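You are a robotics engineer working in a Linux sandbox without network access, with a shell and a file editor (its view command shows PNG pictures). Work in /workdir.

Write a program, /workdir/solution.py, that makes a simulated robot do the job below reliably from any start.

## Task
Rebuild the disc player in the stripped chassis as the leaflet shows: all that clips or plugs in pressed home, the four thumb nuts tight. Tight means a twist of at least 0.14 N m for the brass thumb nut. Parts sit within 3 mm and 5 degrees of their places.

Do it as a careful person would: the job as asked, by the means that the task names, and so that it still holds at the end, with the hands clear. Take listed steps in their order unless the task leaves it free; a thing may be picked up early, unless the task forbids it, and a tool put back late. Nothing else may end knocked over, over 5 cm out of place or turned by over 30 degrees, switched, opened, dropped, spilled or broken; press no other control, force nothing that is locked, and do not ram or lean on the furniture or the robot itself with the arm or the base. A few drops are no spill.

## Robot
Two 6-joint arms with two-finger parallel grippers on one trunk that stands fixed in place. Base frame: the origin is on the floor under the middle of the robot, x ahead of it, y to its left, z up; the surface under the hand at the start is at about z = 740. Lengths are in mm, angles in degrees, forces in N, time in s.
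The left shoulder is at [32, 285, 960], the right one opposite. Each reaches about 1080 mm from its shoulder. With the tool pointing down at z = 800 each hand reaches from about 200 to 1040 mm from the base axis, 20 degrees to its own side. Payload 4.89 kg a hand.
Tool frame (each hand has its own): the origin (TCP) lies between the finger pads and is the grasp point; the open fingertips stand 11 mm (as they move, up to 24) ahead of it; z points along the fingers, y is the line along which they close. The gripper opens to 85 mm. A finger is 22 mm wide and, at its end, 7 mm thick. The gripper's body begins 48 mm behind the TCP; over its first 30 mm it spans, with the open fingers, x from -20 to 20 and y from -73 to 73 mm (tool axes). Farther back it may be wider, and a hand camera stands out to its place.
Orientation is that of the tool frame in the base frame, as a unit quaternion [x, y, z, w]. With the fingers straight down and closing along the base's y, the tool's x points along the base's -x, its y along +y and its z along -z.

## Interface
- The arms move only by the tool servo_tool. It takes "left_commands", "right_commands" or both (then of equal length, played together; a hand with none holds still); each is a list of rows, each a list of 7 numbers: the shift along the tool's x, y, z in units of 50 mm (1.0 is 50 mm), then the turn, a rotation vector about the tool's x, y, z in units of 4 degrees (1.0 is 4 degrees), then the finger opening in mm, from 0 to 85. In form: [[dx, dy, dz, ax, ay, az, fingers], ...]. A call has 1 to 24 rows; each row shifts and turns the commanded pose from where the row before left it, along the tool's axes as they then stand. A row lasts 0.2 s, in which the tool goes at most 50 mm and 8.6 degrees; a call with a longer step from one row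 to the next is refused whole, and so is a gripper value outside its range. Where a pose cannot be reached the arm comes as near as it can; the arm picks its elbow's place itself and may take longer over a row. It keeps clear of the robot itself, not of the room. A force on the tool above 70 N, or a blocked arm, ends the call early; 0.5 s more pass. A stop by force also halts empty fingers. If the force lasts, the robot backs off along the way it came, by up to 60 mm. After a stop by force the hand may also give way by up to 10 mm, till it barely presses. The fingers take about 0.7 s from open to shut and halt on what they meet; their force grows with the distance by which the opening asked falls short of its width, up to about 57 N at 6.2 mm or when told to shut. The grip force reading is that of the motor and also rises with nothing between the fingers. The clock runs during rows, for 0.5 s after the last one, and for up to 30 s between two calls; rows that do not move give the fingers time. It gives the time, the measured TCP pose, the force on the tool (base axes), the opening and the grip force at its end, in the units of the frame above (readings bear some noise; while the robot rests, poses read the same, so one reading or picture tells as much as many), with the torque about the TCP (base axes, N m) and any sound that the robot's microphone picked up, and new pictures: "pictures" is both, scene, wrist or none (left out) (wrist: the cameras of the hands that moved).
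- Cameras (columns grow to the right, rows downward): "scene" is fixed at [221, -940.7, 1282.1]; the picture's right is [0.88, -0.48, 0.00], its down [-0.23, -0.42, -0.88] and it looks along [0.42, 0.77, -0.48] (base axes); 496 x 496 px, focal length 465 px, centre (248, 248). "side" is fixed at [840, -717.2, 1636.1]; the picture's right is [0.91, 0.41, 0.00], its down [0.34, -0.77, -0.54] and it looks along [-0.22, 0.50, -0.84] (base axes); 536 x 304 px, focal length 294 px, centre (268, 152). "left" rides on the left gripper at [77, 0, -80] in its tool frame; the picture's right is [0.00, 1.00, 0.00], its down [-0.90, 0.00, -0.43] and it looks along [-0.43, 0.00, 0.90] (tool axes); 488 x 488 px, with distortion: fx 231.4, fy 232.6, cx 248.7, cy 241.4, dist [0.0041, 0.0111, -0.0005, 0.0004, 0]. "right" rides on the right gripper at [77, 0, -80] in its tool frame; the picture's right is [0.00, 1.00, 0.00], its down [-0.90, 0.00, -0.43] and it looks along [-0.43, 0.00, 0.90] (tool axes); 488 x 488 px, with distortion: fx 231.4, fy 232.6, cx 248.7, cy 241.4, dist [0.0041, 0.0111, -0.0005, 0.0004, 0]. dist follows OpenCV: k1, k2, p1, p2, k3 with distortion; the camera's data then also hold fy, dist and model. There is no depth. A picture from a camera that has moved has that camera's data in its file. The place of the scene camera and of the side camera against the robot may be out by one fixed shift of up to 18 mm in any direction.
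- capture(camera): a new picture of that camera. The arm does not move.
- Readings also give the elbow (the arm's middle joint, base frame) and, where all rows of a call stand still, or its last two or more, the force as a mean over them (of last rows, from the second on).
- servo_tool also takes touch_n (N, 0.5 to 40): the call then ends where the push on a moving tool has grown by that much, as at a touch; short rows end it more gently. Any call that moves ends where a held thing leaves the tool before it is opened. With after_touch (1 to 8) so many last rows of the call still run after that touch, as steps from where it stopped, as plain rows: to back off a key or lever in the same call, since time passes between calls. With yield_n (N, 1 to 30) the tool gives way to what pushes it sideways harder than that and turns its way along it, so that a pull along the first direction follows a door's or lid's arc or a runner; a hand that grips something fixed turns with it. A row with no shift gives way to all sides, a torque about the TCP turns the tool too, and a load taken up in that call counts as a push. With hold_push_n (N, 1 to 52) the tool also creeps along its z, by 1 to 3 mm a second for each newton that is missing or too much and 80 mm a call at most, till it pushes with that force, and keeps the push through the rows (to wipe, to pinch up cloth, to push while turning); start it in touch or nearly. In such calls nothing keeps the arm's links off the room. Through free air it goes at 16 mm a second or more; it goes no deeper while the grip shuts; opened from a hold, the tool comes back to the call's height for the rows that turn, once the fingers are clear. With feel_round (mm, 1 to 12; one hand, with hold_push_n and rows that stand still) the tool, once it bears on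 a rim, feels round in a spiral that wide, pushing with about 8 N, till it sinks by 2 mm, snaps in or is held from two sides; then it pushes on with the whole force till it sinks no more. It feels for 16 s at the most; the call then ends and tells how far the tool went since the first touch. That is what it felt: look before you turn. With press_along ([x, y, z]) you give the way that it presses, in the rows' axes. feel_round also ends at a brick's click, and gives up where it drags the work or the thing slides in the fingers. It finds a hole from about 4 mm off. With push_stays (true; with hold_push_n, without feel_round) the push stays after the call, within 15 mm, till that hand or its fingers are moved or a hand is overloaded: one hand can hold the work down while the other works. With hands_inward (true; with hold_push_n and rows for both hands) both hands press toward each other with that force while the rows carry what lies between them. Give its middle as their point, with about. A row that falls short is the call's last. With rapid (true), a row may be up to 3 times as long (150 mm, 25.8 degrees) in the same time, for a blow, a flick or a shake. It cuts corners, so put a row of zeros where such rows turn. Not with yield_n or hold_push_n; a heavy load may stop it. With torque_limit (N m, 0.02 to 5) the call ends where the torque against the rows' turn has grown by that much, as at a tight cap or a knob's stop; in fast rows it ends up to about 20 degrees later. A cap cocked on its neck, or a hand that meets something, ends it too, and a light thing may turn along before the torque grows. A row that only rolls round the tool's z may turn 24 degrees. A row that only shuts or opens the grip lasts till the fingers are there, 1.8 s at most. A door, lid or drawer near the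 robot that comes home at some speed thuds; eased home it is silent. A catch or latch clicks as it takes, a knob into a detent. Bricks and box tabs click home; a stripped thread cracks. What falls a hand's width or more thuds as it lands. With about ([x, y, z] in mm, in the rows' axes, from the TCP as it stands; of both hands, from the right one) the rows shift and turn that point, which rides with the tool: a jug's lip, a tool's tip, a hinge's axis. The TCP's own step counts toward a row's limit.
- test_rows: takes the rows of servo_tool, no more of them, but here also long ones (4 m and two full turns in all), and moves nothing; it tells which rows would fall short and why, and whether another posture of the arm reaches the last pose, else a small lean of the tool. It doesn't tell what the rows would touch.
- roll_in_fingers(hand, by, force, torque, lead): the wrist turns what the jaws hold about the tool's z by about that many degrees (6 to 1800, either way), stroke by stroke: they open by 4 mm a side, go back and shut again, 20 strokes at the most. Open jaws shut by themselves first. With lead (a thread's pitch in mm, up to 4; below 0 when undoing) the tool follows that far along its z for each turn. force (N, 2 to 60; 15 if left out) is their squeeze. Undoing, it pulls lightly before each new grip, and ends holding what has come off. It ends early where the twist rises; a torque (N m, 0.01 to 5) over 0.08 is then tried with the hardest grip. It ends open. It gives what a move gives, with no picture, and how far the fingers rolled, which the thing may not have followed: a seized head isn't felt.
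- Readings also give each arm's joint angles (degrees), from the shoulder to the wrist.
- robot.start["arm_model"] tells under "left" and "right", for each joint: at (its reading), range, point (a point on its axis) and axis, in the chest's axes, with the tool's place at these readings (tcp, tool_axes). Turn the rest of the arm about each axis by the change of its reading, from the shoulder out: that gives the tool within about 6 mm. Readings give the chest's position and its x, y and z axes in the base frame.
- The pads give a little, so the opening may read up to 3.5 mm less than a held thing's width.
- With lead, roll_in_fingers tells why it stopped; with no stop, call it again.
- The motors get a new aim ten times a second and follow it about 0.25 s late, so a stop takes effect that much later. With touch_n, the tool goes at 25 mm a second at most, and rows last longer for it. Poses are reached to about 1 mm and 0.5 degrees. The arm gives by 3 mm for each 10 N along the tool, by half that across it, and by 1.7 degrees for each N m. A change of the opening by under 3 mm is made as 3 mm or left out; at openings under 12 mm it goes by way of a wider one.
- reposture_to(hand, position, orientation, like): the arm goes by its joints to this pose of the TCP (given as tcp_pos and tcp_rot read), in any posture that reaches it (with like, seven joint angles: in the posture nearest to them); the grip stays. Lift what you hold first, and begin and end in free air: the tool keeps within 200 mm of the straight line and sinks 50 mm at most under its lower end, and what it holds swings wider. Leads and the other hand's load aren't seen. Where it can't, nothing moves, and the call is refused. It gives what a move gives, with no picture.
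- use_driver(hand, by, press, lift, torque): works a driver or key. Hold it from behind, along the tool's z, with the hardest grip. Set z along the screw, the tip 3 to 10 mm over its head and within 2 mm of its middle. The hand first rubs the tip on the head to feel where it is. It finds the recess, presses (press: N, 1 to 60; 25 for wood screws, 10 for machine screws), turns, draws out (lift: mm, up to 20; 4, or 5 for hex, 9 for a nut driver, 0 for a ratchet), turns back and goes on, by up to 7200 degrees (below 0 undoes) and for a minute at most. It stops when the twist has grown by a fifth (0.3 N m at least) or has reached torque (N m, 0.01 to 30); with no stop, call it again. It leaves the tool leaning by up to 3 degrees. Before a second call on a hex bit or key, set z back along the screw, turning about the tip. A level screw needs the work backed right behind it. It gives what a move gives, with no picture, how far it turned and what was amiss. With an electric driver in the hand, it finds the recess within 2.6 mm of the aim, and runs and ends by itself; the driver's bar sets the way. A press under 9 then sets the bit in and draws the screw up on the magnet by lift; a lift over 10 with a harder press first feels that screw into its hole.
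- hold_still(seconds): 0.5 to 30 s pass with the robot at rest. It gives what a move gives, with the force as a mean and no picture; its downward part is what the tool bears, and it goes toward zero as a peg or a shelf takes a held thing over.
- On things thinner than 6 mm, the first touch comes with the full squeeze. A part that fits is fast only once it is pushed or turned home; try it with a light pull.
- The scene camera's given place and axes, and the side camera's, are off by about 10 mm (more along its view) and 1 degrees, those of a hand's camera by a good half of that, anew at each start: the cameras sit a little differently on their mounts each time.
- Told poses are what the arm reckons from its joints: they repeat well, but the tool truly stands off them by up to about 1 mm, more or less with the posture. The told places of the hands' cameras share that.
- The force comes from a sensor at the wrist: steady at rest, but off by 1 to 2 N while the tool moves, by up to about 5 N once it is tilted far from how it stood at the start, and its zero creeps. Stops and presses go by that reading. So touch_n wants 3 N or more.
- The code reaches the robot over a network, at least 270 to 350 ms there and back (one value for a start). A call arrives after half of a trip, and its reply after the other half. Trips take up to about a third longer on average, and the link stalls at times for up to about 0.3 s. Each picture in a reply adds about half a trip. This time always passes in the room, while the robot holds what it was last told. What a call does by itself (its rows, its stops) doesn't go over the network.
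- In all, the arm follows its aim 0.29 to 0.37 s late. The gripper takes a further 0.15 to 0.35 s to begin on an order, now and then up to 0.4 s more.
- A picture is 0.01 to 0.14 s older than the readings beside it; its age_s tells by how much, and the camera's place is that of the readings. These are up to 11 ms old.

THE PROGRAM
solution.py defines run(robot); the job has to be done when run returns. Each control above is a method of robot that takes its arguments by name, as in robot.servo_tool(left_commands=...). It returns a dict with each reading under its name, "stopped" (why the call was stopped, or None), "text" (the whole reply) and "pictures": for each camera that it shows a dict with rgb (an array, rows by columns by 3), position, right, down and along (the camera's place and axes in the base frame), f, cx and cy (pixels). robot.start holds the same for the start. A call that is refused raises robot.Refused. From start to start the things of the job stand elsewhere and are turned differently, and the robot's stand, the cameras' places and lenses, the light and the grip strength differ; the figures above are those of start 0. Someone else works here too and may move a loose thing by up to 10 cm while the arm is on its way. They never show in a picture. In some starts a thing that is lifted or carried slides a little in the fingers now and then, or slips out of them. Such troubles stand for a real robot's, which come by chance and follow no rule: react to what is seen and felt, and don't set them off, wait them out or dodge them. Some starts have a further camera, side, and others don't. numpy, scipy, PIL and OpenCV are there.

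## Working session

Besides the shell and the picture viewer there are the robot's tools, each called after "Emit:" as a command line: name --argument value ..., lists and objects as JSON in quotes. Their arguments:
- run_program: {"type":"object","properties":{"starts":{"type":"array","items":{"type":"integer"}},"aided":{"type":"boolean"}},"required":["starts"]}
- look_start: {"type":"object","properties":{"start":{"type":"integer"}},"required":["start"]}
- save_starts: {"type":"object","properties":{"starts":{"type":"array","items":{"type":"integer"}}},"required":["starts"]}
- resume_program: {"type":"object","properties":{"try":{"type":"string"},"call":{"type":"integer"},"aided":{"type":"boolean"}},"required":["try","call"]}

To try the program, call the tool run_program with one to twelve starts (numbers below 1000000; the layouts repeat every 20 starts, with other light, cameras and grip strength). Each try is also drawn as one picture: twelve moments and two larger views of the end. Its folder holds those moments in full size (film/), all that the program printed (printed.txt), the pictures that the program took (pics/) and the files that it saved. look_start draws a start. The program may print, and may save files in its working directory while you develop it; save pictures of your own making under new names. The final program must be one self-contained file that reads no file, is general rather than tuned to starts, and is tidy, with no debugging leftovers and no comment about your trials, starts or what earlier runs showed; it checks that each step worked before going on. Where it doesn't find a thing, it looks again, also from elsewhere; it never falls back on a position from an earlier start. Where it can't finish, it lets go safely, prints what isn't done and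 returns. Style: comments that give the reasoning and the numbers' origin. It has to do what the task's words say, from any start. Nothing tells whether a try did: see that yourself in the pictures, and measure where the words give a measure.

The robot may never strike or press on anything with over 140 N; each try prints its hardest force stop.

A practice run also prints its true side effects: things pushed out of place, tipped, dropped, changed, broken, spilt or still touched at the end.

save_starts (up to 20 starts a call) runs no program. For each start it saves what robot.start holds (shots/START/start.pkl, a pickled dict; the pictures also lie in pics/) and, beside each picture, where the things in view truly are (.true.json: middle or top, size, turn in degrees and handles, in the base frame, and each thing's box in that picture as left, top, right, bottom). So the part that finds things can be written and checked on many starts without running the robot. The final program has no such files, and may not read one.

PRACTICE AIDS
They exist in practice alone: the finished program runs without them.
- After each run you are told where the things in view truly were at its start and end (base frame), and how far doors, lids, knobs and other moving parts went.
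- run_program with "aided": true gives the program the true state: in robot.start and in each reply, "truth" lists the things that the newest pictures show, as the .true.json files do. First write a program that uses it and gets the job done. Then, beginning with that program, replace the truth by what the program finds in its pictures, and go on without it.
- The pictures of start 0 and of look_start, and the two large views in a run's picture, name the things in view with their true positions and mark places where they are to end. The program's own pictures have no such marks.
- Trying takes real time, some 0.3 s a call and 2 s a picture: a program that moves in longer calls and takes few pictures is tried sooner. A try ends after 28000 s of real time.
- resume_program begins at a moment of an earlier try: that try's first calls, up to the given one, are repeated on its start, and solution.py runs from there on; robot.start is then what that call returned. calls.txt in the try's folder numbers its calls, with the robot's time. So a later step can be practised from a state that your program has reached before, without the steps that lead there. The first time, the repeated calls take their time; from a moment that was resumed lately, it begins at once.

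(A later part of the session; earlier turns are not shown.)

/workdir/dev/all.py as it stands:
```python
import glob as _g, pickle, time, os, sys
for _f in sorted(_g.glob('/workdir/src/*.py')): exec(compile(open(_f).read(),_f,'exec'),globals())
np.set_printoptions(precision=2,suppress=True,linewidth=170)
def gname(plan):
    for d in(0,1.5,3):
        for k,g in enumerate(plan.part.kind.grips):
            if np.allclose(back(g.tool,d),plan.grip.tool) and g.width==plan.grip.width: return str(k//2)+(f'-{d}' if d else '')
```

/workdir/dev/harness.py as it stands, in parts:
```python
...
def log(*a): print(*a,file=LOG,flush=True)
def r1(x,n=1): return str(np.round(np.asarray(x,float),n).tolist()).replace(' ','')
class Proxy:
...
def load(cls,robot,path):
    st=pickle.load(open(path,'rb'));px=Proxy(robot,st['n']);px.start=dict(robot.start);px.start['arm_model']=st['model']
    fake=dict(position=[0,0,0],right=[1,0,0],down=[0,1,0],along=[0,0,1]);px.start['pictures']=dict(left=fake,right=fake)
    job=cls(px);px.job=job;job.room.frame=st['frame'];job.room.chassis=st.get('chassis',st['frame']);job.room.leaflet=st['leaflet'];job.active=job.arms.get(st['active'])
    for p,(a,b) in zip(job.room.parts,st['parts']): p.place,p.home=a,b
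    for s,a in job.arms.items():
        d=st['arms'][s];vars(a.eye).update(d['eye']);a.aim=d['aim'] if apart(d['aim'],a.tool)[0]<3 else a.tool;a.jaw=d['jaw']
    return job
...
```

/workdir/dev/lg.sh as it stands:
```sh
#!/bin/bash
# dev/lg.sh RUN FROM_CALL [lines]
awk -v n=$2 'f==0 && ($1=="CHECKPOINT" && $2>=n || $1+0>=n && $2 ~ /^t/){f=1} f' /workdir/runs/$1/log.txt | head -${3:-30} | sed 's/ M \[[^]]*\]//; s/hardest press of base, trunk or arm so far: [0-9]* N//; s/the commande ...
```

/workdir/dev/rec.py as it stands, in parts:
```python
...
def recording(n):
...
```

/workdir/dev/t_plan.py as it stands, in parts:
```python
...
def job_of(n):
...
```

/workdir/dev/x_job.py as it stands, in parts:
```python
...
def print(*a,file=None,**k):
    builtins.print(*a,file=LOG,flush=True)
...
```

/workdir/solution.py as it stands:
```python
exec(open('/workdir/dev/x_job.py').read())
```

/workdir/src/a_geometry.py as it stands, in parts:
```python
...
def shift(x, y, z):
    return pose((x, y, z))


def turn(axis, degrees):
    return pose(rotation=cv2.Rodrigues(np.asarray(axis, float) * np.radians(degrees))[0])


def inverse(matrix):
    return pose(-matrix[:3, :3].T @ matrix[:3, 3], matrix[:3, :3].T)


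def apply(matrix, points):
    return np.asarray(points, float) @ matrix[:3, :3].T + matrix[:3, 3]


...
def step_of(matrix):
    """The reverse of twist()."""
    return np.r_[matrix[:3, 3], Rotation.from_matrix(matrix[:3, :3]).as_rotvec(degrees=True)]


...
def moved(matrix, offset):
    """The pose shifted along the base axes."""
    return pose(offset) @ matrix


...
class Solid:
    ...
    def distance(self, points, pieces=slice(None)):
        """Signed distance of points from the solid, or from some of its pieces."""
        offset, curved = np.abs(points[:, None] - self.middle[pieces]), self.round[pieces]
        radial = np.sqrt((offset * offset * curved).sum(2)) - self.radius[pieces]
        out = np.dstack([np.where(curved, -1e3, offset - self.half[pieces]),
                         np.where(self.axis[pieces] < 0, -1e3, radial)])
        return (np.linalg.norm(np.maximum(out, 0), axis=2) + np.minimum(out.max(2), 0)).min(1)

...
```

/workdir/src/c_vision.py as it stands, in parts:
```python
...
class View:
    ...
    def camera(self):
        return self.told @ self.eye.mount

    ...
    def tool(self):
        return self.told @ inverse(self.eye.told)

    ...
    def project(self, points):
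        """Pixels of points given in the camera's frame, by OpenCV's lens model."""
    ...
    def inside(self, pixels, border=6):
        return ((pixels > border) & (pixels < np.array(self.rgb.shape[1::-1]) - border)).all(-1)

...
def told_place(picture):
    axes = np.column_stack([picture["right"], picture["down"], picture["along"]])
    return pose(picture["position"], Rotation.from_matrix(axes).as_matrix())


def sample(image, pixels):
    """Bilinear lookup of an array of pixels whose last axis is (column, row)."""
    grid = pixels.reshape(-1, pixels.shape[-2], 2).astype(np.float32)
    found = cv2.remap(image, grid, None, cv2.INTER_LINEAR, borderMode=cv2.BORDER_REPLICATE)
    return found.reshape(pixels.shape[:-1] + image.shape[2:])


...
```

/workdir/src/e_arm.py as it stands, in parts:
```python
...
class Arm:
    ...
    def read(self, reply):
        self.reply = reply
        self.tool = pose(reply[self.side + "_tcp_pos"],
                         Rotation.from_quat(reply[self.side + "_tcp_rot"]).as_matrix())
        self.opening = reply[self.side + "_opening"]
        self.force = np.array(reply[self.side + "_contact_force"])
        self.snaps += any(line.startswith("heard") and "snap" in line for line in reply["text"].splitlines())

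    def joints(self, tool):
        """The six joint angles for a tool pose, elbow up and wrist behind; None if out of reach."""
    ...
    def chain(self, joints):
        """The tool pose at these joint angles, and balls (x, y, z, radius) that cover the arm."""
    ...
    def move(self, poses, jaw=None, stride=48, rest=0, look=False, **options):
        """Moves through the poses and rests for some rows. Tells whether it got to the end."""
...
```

```bash
cd /workdir; cat > /tmp/q.py <<'EOF'
__name__='x'
exec(open('/workdir/dev/t_plan.py').read())
import json
for run,n,lay in (('021_start40',225,20),('021_start43',76,23),('021_start44',194,24)):
    job=job_of(lay);st=pickle.load(open(f'/workdir/runs/{run}/ck{n}.pkl','rb'));print(run,st['frame'][:3,3],step_of(st['frame'])[3:])
print(os.listdir('/workdir/runs/021_start40/pics')[:6])
EOF
python /tmp/q.py; ls runs/021_start40/film; grep -n "leant" runs/021_start4*/log.txt | sed 's/ M \[[^]]*\]//' | cut -c1-190 | awk 'NR<=3 || !/start40/'
```

```text
021_start40 [577.27 -74.34 748.11] [ 0.   -0.01  0.16]
021_start43 [626.82 -24.64 747.64] [ 0.01 -0.01  0.21]
021_start44 [626.85 -74.21 748.  ] [0.02 0.   0.3 ]
['321_left.json', '266_left.png', '266_left.json', '373_right.json', '158_right.png', '070_left.json']
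00_0s.png
01_32s.png
02_77s.png
03_130s.png
04_167s.png
05_210s.png
06_299s.png
07_377s.png
08_468s.png
09_581s.png
10_802s.png
11_945s.png
runs/021_start40/log.txt:294:  227 t587 l 3r j85  @ [43.5,449.5,53.0] F [-0.1,-0.3,0.5] o 85.3 0.0 the left forearm leant on something, up to 20 N | r3 the arm was blocked; the commanded pos
runs/021_start40/log.txt:296:  228 t589 l 6r j85 {'touch_n': 20} @ [51.2,451.9,81.7] F [-0.4,-0.2,0.2] o 85.3 0.0 the left forearm leant on something, up to 16 N
runs/021_start40/log.txt:298:  229 t593 l 24r j85  @ [47.9,437.9,86.1] F [-0.5,-0.3,0.8] o 85.3 0.0 the left forearm leant on something, up to 75 N | hardest press of base, trunk or arm so f
runs/021_start43/log.txt:100:  86 t242 l 3r j85  @ [172.5,492.4,61.3] F [0.9,-1.2,1.1] o 85.2 0.0 the left forearm leant on something, up to 21 N | r3 the arm was blocked (forearm on somethi
runs/021_start43/log.txt:102:  87 t245 l 7r j85 {'touch_n': 20} @ [163.3,489.3,89.8] F [0.8,-1.3,0.9] o 85.2 0.0 the left forearm leant on something, up to 32 N
runs/021_start44/log.txt:260:  195 t527 l 15r j85  @ [92.7,431.6,103.8] F [-0.2,-0.2,0.0] o 85.2 0.1 the left forearm leant on something, up to 28 N | r14 the arm was blocked (forearm on som
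```

```bash
cd /workdir; cat > /tmp/q.py <<'EOF'
__name__='x'
exec(open('/workdir/dev/t_plan.py').read())
import json,glob
for run,n,lay,pos in (('021_start40',225,20,[(43.5,449.5,53),(47.9,437.9,86.1),(98.4,449.8,61)]),('021_start43',76,23,[(172.5,492.4,61.3)]),('021_start44',194,24,[(92.7,431.6,103.8)])):
    job=job_of(lay);st=pickle.load(open(f'/workdir/runs/{run}/ck{n}.pkl','rb'));F=st['frame'];arm=job.arms[1];told=st['arms'][1]['eye']['told']
    seen=set()
    for f in sorted(glob.glob(f'/workdir/runs/{run}/pics/*_left.json')):
        j=json.load(open(f));j=j.get('camera',j);T=told_place(j)@inverse(told);p=apply(inverse(F),T[:3,3])
        for q in pos:
            if np.linalg.norm(p-q)<1.5 and q not in seen:
                seen.add(q);J=arm.joints(T);B=arm.chain(J)[1];Bf=apply(inverse(F),B[:,:3])
                print(run,f[-13:],q,'z',T[:3,2],'J',J.round());print('   fore',Bf[8:16:1].round().tolist()[::7],'w1',Bf[24].round(),'gap',(FURNITURE.distance(Bf)-B[:,3]).min().round(1), 'base fore',B[[8,15],:3].round().tolist())
EOF
python /tmp/q.py
```

```text
021_start40 266_left.json (98.4, 449.8, 61) z [-0.26 -0.06 -0.97] J [ -9.  36.  90. 111.  89. -10.]
   fore [[-265.0, 527.0, 554.0], [46.0, 574.0, 321.0]] w1 [ 42. 599. 321.] gap 16.4 base fore [[310.0, 452.0, 1302.0], [622.0, 500.0, 1069.0]]
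021_start40 267_left.json (43.5, 449.5, 53) z [-0.25 -0.06 -0.97] J [-10.  31. 101. 117.  89. -11.]
   fore [[-298.0, 525.0, 576.0], [-11.0, 572.0, 313.0]] w1 [-15. 597. 313.] gap 15.3 base fore [[278.0, 450.0, 1324.0], [564.0, 498.0, 1061.0]]
021_start43 109_left.json (172.5, 492.4, 61.3) z [ 0.32  0.11 -0.94] J [-14.  41.  95. 155.  92.   4.]
   fore [[-294.0, 504.0, 534.0], [-26.0, 568.0, 255.0]] w1 [-31. 592. 255.] gap 22.8 base fore [[331.0, 478.0, 1282.0], [599.0, 543.0, 1003.0]]
021_start44 233_left.json (92.7, 431.6, 103.8) z [ 0.03 -0.01 -1.  ] J [ -7.  31.  95. 128.  89.  23.]
   fore [[-343.0, 515.0, 574.0], [-29.0, 550.0, 342.0]] w1 [-32. 575. 342.] gap 28.1 base fore [[281.0, 439.0, 1322.0], [595.0, 476.0, 1090.0]]
```

```bash
cd /workdir; python - <<'EOF'
import cv2,glob,numpy as np
a=[cv2.imread(f) for f in ['runs/021_start40/film/09_581s.png','shots/3/pics/000_scene.png']]
print([x.shape for x in a],glob.glob('shots/4/pics/*.png'))
b=cv2.imread('start0/pics/000_side.png');b=cv2.resize(b,None,fx=1.85,fy=1.85)
a=[cv2.resize(x,(496,496)) for x in a];top=np.hstack(a);b=b[:,:992];b=np.pad(b,((0,0),(0,992-b.shape[1]),(0,0)))
cv2.imwrite('view/a.png',np.vstack([top,b[:400]]))
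EOF
```

```text
[(400, 640, 3), (496, 496, 3)] ['shots/4/pics/000_scene.png', 'shots/4/pics/000_left.png', 'shots/4/pics/000_right.png', 'shots/4/pics/000_side.png']
```

View /workdir/view/a.png

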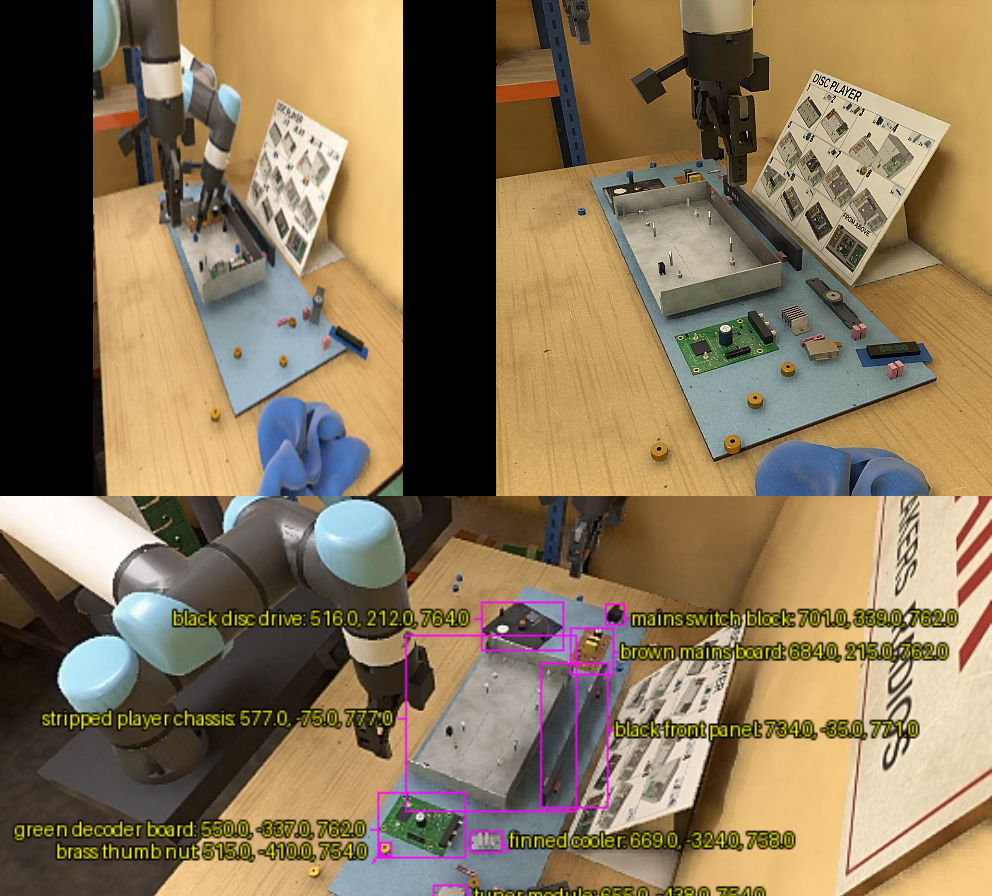

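```bash
cd /workdir; sed -n 1,14p dev/rec.py | cut -c1-220; cat > /tmp/q.py <<'EOF'
exec(open('/workdir/dev/rec.py').read())
ims=[]
for n in (20,23,24,31):
    D=pickle.load(open(f'/workdir/data/s{n}.pkl','rb'));C=np.array(D['C'])
    L=[(tag,p) for tag,side,p,o,t in D['log'] if side=='left']
    p=max(L,key=lambda e:e[1]['position'][1]-abs(e[1]['position'][0]-C[0]+60))[1]
    ims+= [cv2.resize(np.ascontiguousarray(q['rgb'][...,::-1]),(330,330)) for q in (p,D['start']['pictures']['scene'])]
    print(n,C,np.round(p['position']),np.round(D['start']['pictures']['scene']['position']))
cv2.imwrite('/workdir/view/a.png',np.vstack([np.hstack(ims[0::2]),np.hstack(ims[1::2])]))
EOF
python /tmp/q.py
```

```text
exec(open('/workdir/dev/all.py').read())
def recording(n):
    D=pickle.load(open(f'/workdir/data/s{n}.pkl','rb'));E={};V={'left':[],'right':[]}
    for tag,h,p,g,T in D['log']:
        if h not in E: E[h]=Eye(inverse(T)@told_place(p))
        v=View(p,E[h],g);v.tag=tag;v.T=T;V[h].append(v)
    f=f'/workdir/data/cal{n}.pkl'
    if os.path.exists(f):
        c=pickle.load(open(f,'rb'));D['frame']=c['frame']
        for h in E: E[h].mount=c[h];find_cast(E[h],V[h],D['frame'])
    return D,E,V
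def overlay(v,items,k=1.,gain=1.4,crop=None,size=None):
    """items: (solid, world pose[, things])"""
    P=[]Traceback (most recent call last):
  File "/tmp/q.py", line 7, in <module>
    ims+= [cv2.resize(np.ascontiguousarray(q['rgb'][...,::-1]),(330,330)) for q in (p,D['start']['pictures']['scene'])]
                                                                                      ~~~~~~~~~~^^^^^^^^^^^^
KeyError: 'pictures'
```

View /workdir/view/a.png

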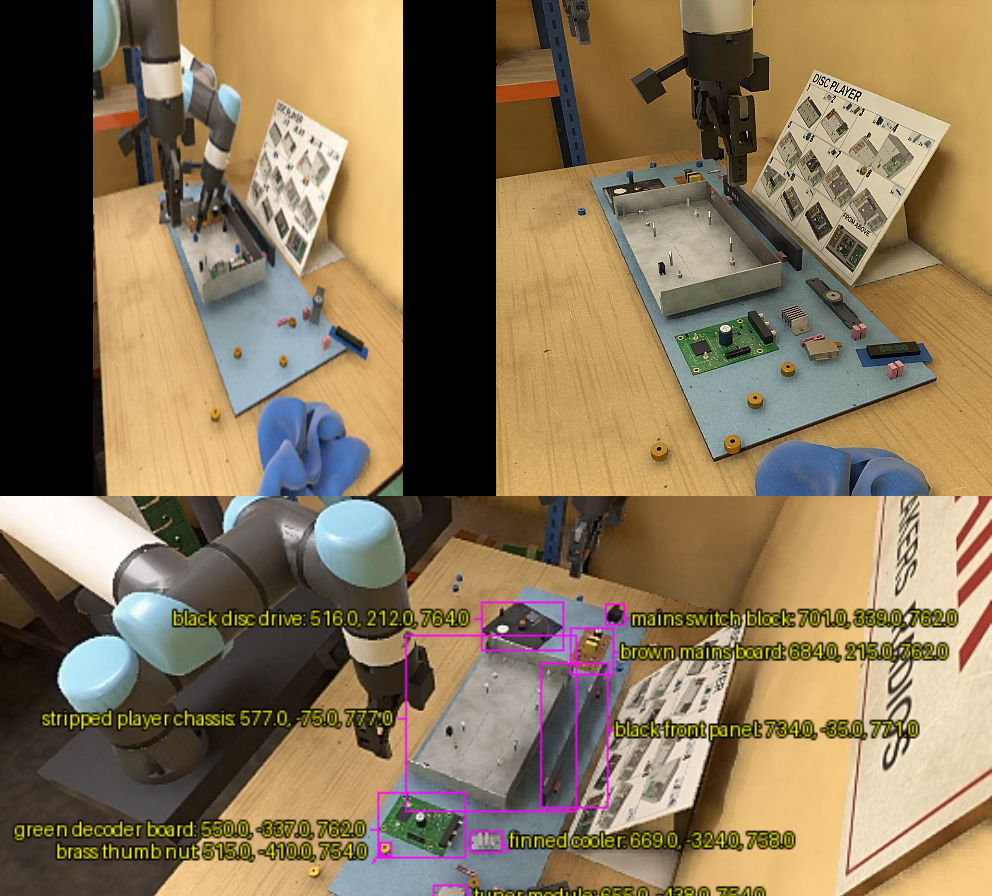

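```bash
cd /workdir; cat > /tmp/q.py <<'EOF'
exec(open('/workdir/dev/rec.py').read())
# hand-camera views laid on horizontal planes: a vertical post is a streak that points at its foot
ims=[]
for n in (20,23,24,31):
    D,E,V=recording(n);F=D['frame'];row=[]
    vs=sorted(V['left'],key=lambda v:-apply(inverse(F),v.camera[:3,3])[1]+.05*abs(apply(inverse(F),v.camera[:3,3])[0]+60))[:3]
    for v in vs:
        x,z=np.meshgrid(np.arange(-330,110,1.),np.arange(40,-200,-1.))
        P=apply(inverse(v.camera)@F,np.dstack([x,np.full(x.shape,622.),z]));px=v.project(P)
        im=np.ascontiguousarray((sample(v.rgb,px)*v.inside(px,0)[...,None])[...,::-1]);im=np.clip(im*1.8,0,255).astype(np.uint8)
        for k in range(-300,101,50): cv2.line(im,(k+330,0),(k+330,12),(0,255,255),1);cv2.putText(im,str(k),(k+332,22),0,.35,(0,255,255))
        cv2.putText(im,f'{n} {apply(inverse(F),v.camera[:3,3]).round()}',(5,232),0,.45,(255,255,255));row.append(im)
    ims.append(np.hstack(row))
cv2.imwrite('/workdir/view/a.png',np.vstack(ims))
EOF
python /tmp/q.py
```

```text
(no output)
```

View /workdir/view/a.png

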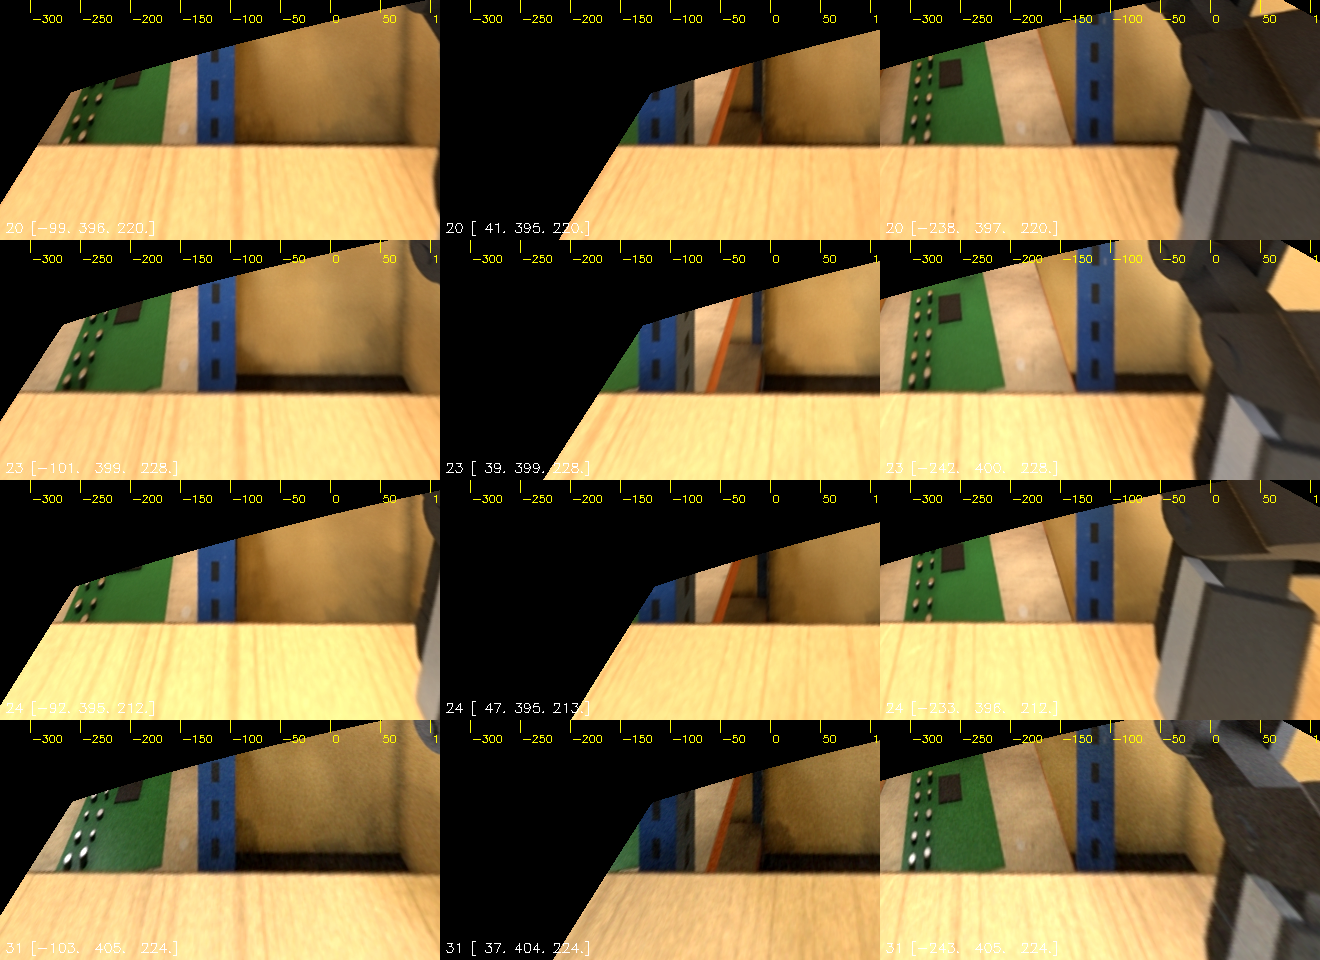

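```bash
cd /workdir; cat > dev/x_shelf.py <<'EOF'
exec(open('/workdir/dev/harness.py').read())
def run(robot):
    job=Job(Proxy(robot));F=job.room.frame=shift(627,-75,748);arm=job.arms[1];out=[]
    job.arms[-1].move([shift(400,-330,1040)@DOWN])
    for x,tilt in itertools.product((-180,-110,-50,0,50,110,180),(-25,0,25)):
        T=F@shift(x,390,90)@turn(Y,tilt)@DOWN
        if arm.joints(T) is None: continue
        arm.move([moved(arm.aim,[0,F[1,3]+380-arm.aim[1,3],0]),T],40,rest=1)
        y=390
        while y<580:
            g=moved(T,(0,y-390,0));J=arm.joints(g)
            if J is None: break
            B=arm.chain(J)[1]
            if (FURNITURE.distance(apply(inverse(F),B[:,:3]))-B[:,3]).min()<36: break
            y+=2
        arm.move([g],stride=20,rest=1)
        for k in range(8):
            ok=arm.move([moved(arm.aim,(0,6,0))],stride=1)
            if 'leant' in arm.reply['text'] or not ok: break
        J=np.delete(arm.reply['left_joint angles'],2);B=arm.chain(J)[1];d=FURNITURE.distance(apply(inverse(F),B[:,:3]))-B[:,3]
        log('P',x,tilt,r1(apply(inverse(F),arm.tool[:3,3])),'gaps',r1(d.reshape(-1,8).min(1)),re.findall(r'the left (.*N)',arm.reply['text'])[:1]);out.append((J,arm.tool,arm.reply['text'],arm.reply['left_elbow'],arm.root))
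    pickle.dump(out,open('probe.pkl','wb'))
EOF
echo "exec(open('/workdir/dev/x_shelf.py').read())" > solution.py; dev/lg.sh 021_start43 112 42 | grep -v "CHASSIS\|MAINS" | cut -c1-170
```

```text
CHECKPOINT 112 step 3 fuse real 450 cpu 50
PLAN fuse 1.5 left open 17.6 grip 0 -> seat from [175.8,342.3,3.2] z[0.0,-0.0,1.0]
  113 t310 l 12r j85  @ [237.3,341.3,77.5] F [0.7,-0.1,0.2] o 84.8 0.0 
    fit#36 FUSE 2 v d [0.42,0.17,-0.44] [0.0,0.8,-0.7] w 0.53
    fit#37 FUSE 2 v d [0.06,0.0,-0.16] [0.0,0.0,-0.0] w 0.53
   seen True [176.3,342.4,2.6] z[0.0,-0.0,1.0] truth-belief [0.2,-0.5,0.6]
  115 t314 l 3r j18  @ [174.5,342.6,49.0] F [0.7,-0.3,0.7] o 18.0 0.1 
  116 t316 l 5r j18 {'touch_n': 6} @ [175.5,342.4,24.1] F [-0.4,-0.4,0.7] o 18.0 0.2 
  119 t321 l 3r j0  @ [176.2,342.1,25.0] F [0.0,-0.2,0.2] o 6.0 43.3 
  120 t323 l 5r j0 {'touch_n': 25} @ [176.2,342.4,44.7] F [0.3,-0.2,0.1] o 6.0 42.7 
    fit#38 FUSE 1 v d [-0.07,-0.53,0.1] [0.4,0.0,-0.3] w 0.34
    fit#39 FUSE 1 v d [-0.07,-1.01,-0.58] [1.7,0.0,-0.1] w 0.38
  123 t332 l 3r j0 {'touch_n': 6} @ [-30.0,138.6,64.1] F [-0.5,-0.6,0.8] o 6.0 42.2 
     off seat hover [-0.2,0.1,8.6] [-0.2,0.1,0.2]
  125 t334 l 3r j0 {'touch_n': 5} @ [-31.3,138.7,61.2] F [-0.7,-0.7,3.4] o 6.0 43.3 
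     off seat sunk True [-0.5,-0.2,5.8] [-0.2,0.1,0.2]
  126 t336 l 2r j10  @ [-31.3,138.6,60.8] F [0.9,-0.2,2.4] o 10.0 0.1 
    fit#42 FUSE 1 v d [0.01,0.91,-0.54] [-0.9,-0.0,-1.7] w 0.48
    fit#43 FUSE 1 v d [-0.46,-1.33,1.87] [0.6,-0.0,-1.7] w 0.58
    fit#44 FUSE 1 v d [-0.52,-0.48,0.25] [1.1,-0.0,-1.7] w 0.58
   seated 6.2 truth-belief [-0.3,-1.3,6.3]
  128 t342 l 13r j0  @ [-31.0,137.8,81.6] F [0.2,-0.1,0.7] o 0.0 35.0 
  129 t343 l 3r j0 {'touch_n': 5} @ [-30.6,137.9,69.9] F [0.2,-0.2,0.1] o 0.0 35.9 
  130 t345 l 7r j0 {'touch_n': 5} @ [-30.7,138.0,64.4] F [0.0,-0.4,2.0] o 0.0 36.0 r5 TOUCH
  131 t347 l 4r j0 {'hold_push_n': 8} @ [-30.7,137.9,64.2] F [-0.5,2.8,8.3] o 0.0 33.7 
  132 t349 l 4r j0 {'hold_push_n': 12} @ [-30.3,138.1,63.7] F [-1.2,3.0,10.7] o 0.0 33.7 
  133 t350 l 4r j0 {'hold_push_n': 16} @ [-30.3,138.1,63.2] F [-2.9,3.9,17.3] o 0.0 34.0 
  134 t352 l 4r j0 {'hold_push_n': 20} @ [-30.3,138.1,63.0] F [-3.5,4.2,19.6] o 0.0 34.3 
  135 t354 l 4r j0 {'hold_push_n': 24} @ [-30.4,138.1,62.1] F [-4.6,5.3,23.7] o 0.0 34.0 
  136 t356 l 4r j0 {'hold_push_n': 28} @ [-30.3,138.1,62.0] F [-6.1,5.7,28.3] o 0.0 34.0 
  137 t358 l 4r j0 {'hold_push_n': 32} @ [-30.3,138.1,61.9] F [-6.9,5.9,31.0] o 0.0 33.3 
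  138 t359 l 4r j0 {'hold_push_n': 36} @ [-30.3,138.1,61.8] F [-8.2,6.8,37.8] o 0.0 33.8 
  139 t361 l 4r j0 {'hold_push_n': 40} @ [-30.2,138.1,61.8] F [-9.2,7.4,39.8] o 0.0 33.9 
  140 t363 l 4r j0 {'hold_push_n': 44} @ [-30.1,138.0,61.7] F [-10.2,7.5,44.6] o 0.0 33.6 
  141 t365 l 4r j0 {'hold_push_n': 48} @ [-30.2,138.1,61.7] F [-9.2,7.4,48.6] o 0.0 34.1 
  142 t366 l 4r j0 {'hold_push_n': 52} @ [-30.1,138.0,61.7] F [-9.6,7.4,51.0] o 0.0 34.2 
  144 t370 l 2r j50  @ [-30.7,137.2,69.6] F [-0.1,-0.4,0.9] o 50.0 0.1 
    fit#45 FUSE 1 v d [1.58,-0.57,0.65] [-2.1,-0.1,2.4] w 0.58
    fit#46 FUSE 1 v d [0.22,-1.28,-0.26] [-2.3,0.1,3.2] w 0.55
    fit#47 FUSE 1 v d [-1.23,-0.09,-1.31] [-0.9,0.0,1.8] w 0.56
```

Emit:
run_program --starts '[44]' --aided true

```text
start 44: the program ran to its end; ended at 455 s after 209 calls; force stops 0; side effects: none; picture: runs/022_start44/film.png
truly, at the start (base frame, mm): stripped player chassis middle [627.0, -75.0, 777.0], turned -90.0 degrees; mains switch block middle [817.0, 376.0, 758.0], turned -179.0 degrees; blue rubber damper middle [437.0, 115.0, 746.0], turned 61.0 degrees; blue rubber damper middle [522.0, 374.0, 747.0], turned 180.0 degrees; blue rubber damper middle [668.0, 354.0, 754.0], turned -12.0 degrees; blue rubber damper middle [730.0, 374.0, 749.0], turned 19.0 degrees; black disc drive middle [597.0, 210.0, 764.0], turned -90.0 degrees; blue display board middle [701.0, -489.0, 753.0], turned 131.0 degrees; black front panel middle [784.0, -35.0, 771.0], turned -90.0 degrees; brown mains board middle [734.0, 215.0, 762.0], turned 0.0 degrees; green decoder board middle [600.0, -337.0, 762.0], turned -90.0 degrees; white ceramic fuse middle [735.0, 325.0, 751.0], turned -82.0 degrees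; finned cooler middle [714.0, -313.0, 758.0], turned -90.0 degrees; tuner module middle [748.0, -404.0, 754.0], turned 95.0 degrees; brass thumb nut middle [550.0, -425.0, 754.0], turned -90.0 degrees; brass thumb nut middle [466.0, -499.0, 746.0], turned -83.0 degrees
truly, at the end (base frame, mm): stripped player chassis middle [627.0, -75.0, 777.0], turned -90.0 degrees; mains switch block middle [817.0, 376.0, 758.0], turned -179.0 degrees; blue rubber damper middle [437.0, 115.0, 746.0], turned 61.0 degrees; blue rubber damper middle [522.0, 374.0, 747.0], turned 180.0 degrees; blue rubber damper middle [668.0, 354.0, 754.0], turned -12.0 degrees; blue rubber damper middle [730.0, 374.0, 749.0], turned 19.0 degrees; black disc drive middle [610.0, 260.0, 764.0], turned -88.0 degrees; blue display board middle [701.0, -489.0, 753.0], turned 131.0 degrees; black front panel middle [784.0, -35.0, 771.0], turned -90.0 degrees; brown mains board middle [734.0, 215.0, 762.0], turned 0.0 degrees; green decoder board middle [600.0, -337.0, 762.0], turned -90.0 degrees; white ceramic fuse middle [735.0, 325.0, 751.0], turned -82.0 degrees; finned cooler middle [714.0, -313.0, 758.0], turned -90.0 degrees; tuner module middle [748.0, -404.0, 754.0], turned 93.0 degrees; brass thumb nut middle [550.0, -425.0, 754.0], turned -90.0 degrees; brass thumb nut middle [466.0, -499.0, 746.0], turned -83.0 degrees
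```

```bash
cd /workdir; ls; ls src dev; wc -l src/*; grep "^P " runs/022_start44/log.txt | head -80
```

```text
data
dev
pics
runs
shots
solution.py
src
start0
t_tri.py
t_truth.py
view
dev:
__pycache__
all.py
ba.py
dims.py
fits.py
harness.py
lg.sh
lib0.py
m1.py
m2.py
m3.py
m4.py
m5.py
m6.py
ortho.py
rec.py
sheet.py
sm.py
t_cal.py
t_cha.py
t_col.py
t_det.py
t_f36.py
t_hold.py
t_hold2.py
t_ik.py
t_kin.py
t_leaf.py
t_odd.py
t_pan.py
t_plan.py
t_rel.py
t_self.py
t_show.py
t_views.py
v3.pkl
v4l.pkl
v4r.pkl
v5.pkl
x_1.py
x_2.py
x_fine.py
x_job.py
x_shelf.py
x_surv2.py
x_survey.py

src:
a_geometry.py
b_models.py
bb_kinds.py
c_vision.py
d_search.py
e_arm.py
f_workplace.py
g_looking.py
h_handling.py
i_fitting.py
j_job.py
  254 src/a_geometry.py
  130 src/b_models.py
  168 src/bb_kinds.py
  260 src/c_vision.py
  234 src/d_search.py
  158 src/e_arm.py
  104 src/f_workplace.py
  118 src/g_looking.py
  193 src/h_handling.py
  140 src/i_fitting.py
  106 src/j_job.py
 1865 total
P -180 -25 [-179.8,452.0,90.4] gaps [187.5,32.1,47.6,10.5,124.4,124.3] []
P -180 0 [-180.4,447.8,90.2] gaps [195.1,25.2,51.0,2.9,128.1,128.0] []
P -180 25 [-180.5,444.0,90.0] gaps [183.7,20.8,37.9,-1.8,133.4,132.4] []
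P -110 -25 [-110.0,448.0,90.3] gaps [177.6,25.8,34.2,3.6,128.2,128.0] []
P -110 0 [-110.5,445.8,90.2] gaps [184.9,21.8,39.6,-0.7,129.6,129.6] []
P -110 25 [-109.8,441.8,89.8] gaps [178.8,20.2,32.3,-2.5,145.7,145.5] []
P -50 -25 [-50.1,445.6,90.2] gaps [173.7,22.4,28.9,-0.0,129.7,129.7] []
P -50 0 [-49.8,443.7,89.7] gaps [180.1,21.7,34.0,-1.0,138.1,138.7] []
P -50 25 [-50.0,447.8,90.1] gaps [173.2,19.7,26.7,5.6,147.8,166.9] ['forearm leant on something, up to 35 N']
P 0 -25 [0.1,444.8,89.7] gaps [171.7,20.8,26.2,-1.8,131.1,131.1] []
P 0 0 [-0.1,443.8,89.7] gaps [176.8,19.6,30.4,-3.1,144.8,156.8] []
P 0 25 [-0.4,461.6,90.0] gaps [166.0,15.4,19.7,43.2,153.3,190.2] []
P 50 -25 [49.9,444.3,90.1] gaps [170.3,19.1,24.3,-3.6,136.4,135.1] []
P 50 0 [49.4,448.5,89.5] gaps [172.5,20.2,26.0,-1.0,146.5,180.5] ['forearm leant on something, up to 30 N']
P 50 25 [50.1,460.4,89.5] gaps [163.8,20.7,17.2,92.7,179.2,208.7] []
P 110 -25 [110.7,442.6,89.7] gaps [169.5,18.6,23.0,-4.1,146.5,157.9] []
P 110 0 [110.1,462.5,89.9] gaps [164.8,15.2,18.5,42.0,152.4,215.0] []
P 110 25 [110.0,456.3,89.8] gaps [163.5,28.5,16.6,156.5,155.8,147.3] []
P 180 -25 [180.4,449.6,89.5] gaps [164.8,21.5,18.2,25.9,152.3,193.0] ['forearm leant on something, up to 8 N']
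P 180 0 [180.0,458.6,89.6] gaps [163.6,23.6,16.9,113.7,188.4,188.3] []
P 180 25 [180.1,454.9,89.5] gaps [162.1,33.8,15.0,176.1,86.0,77.5] []
```

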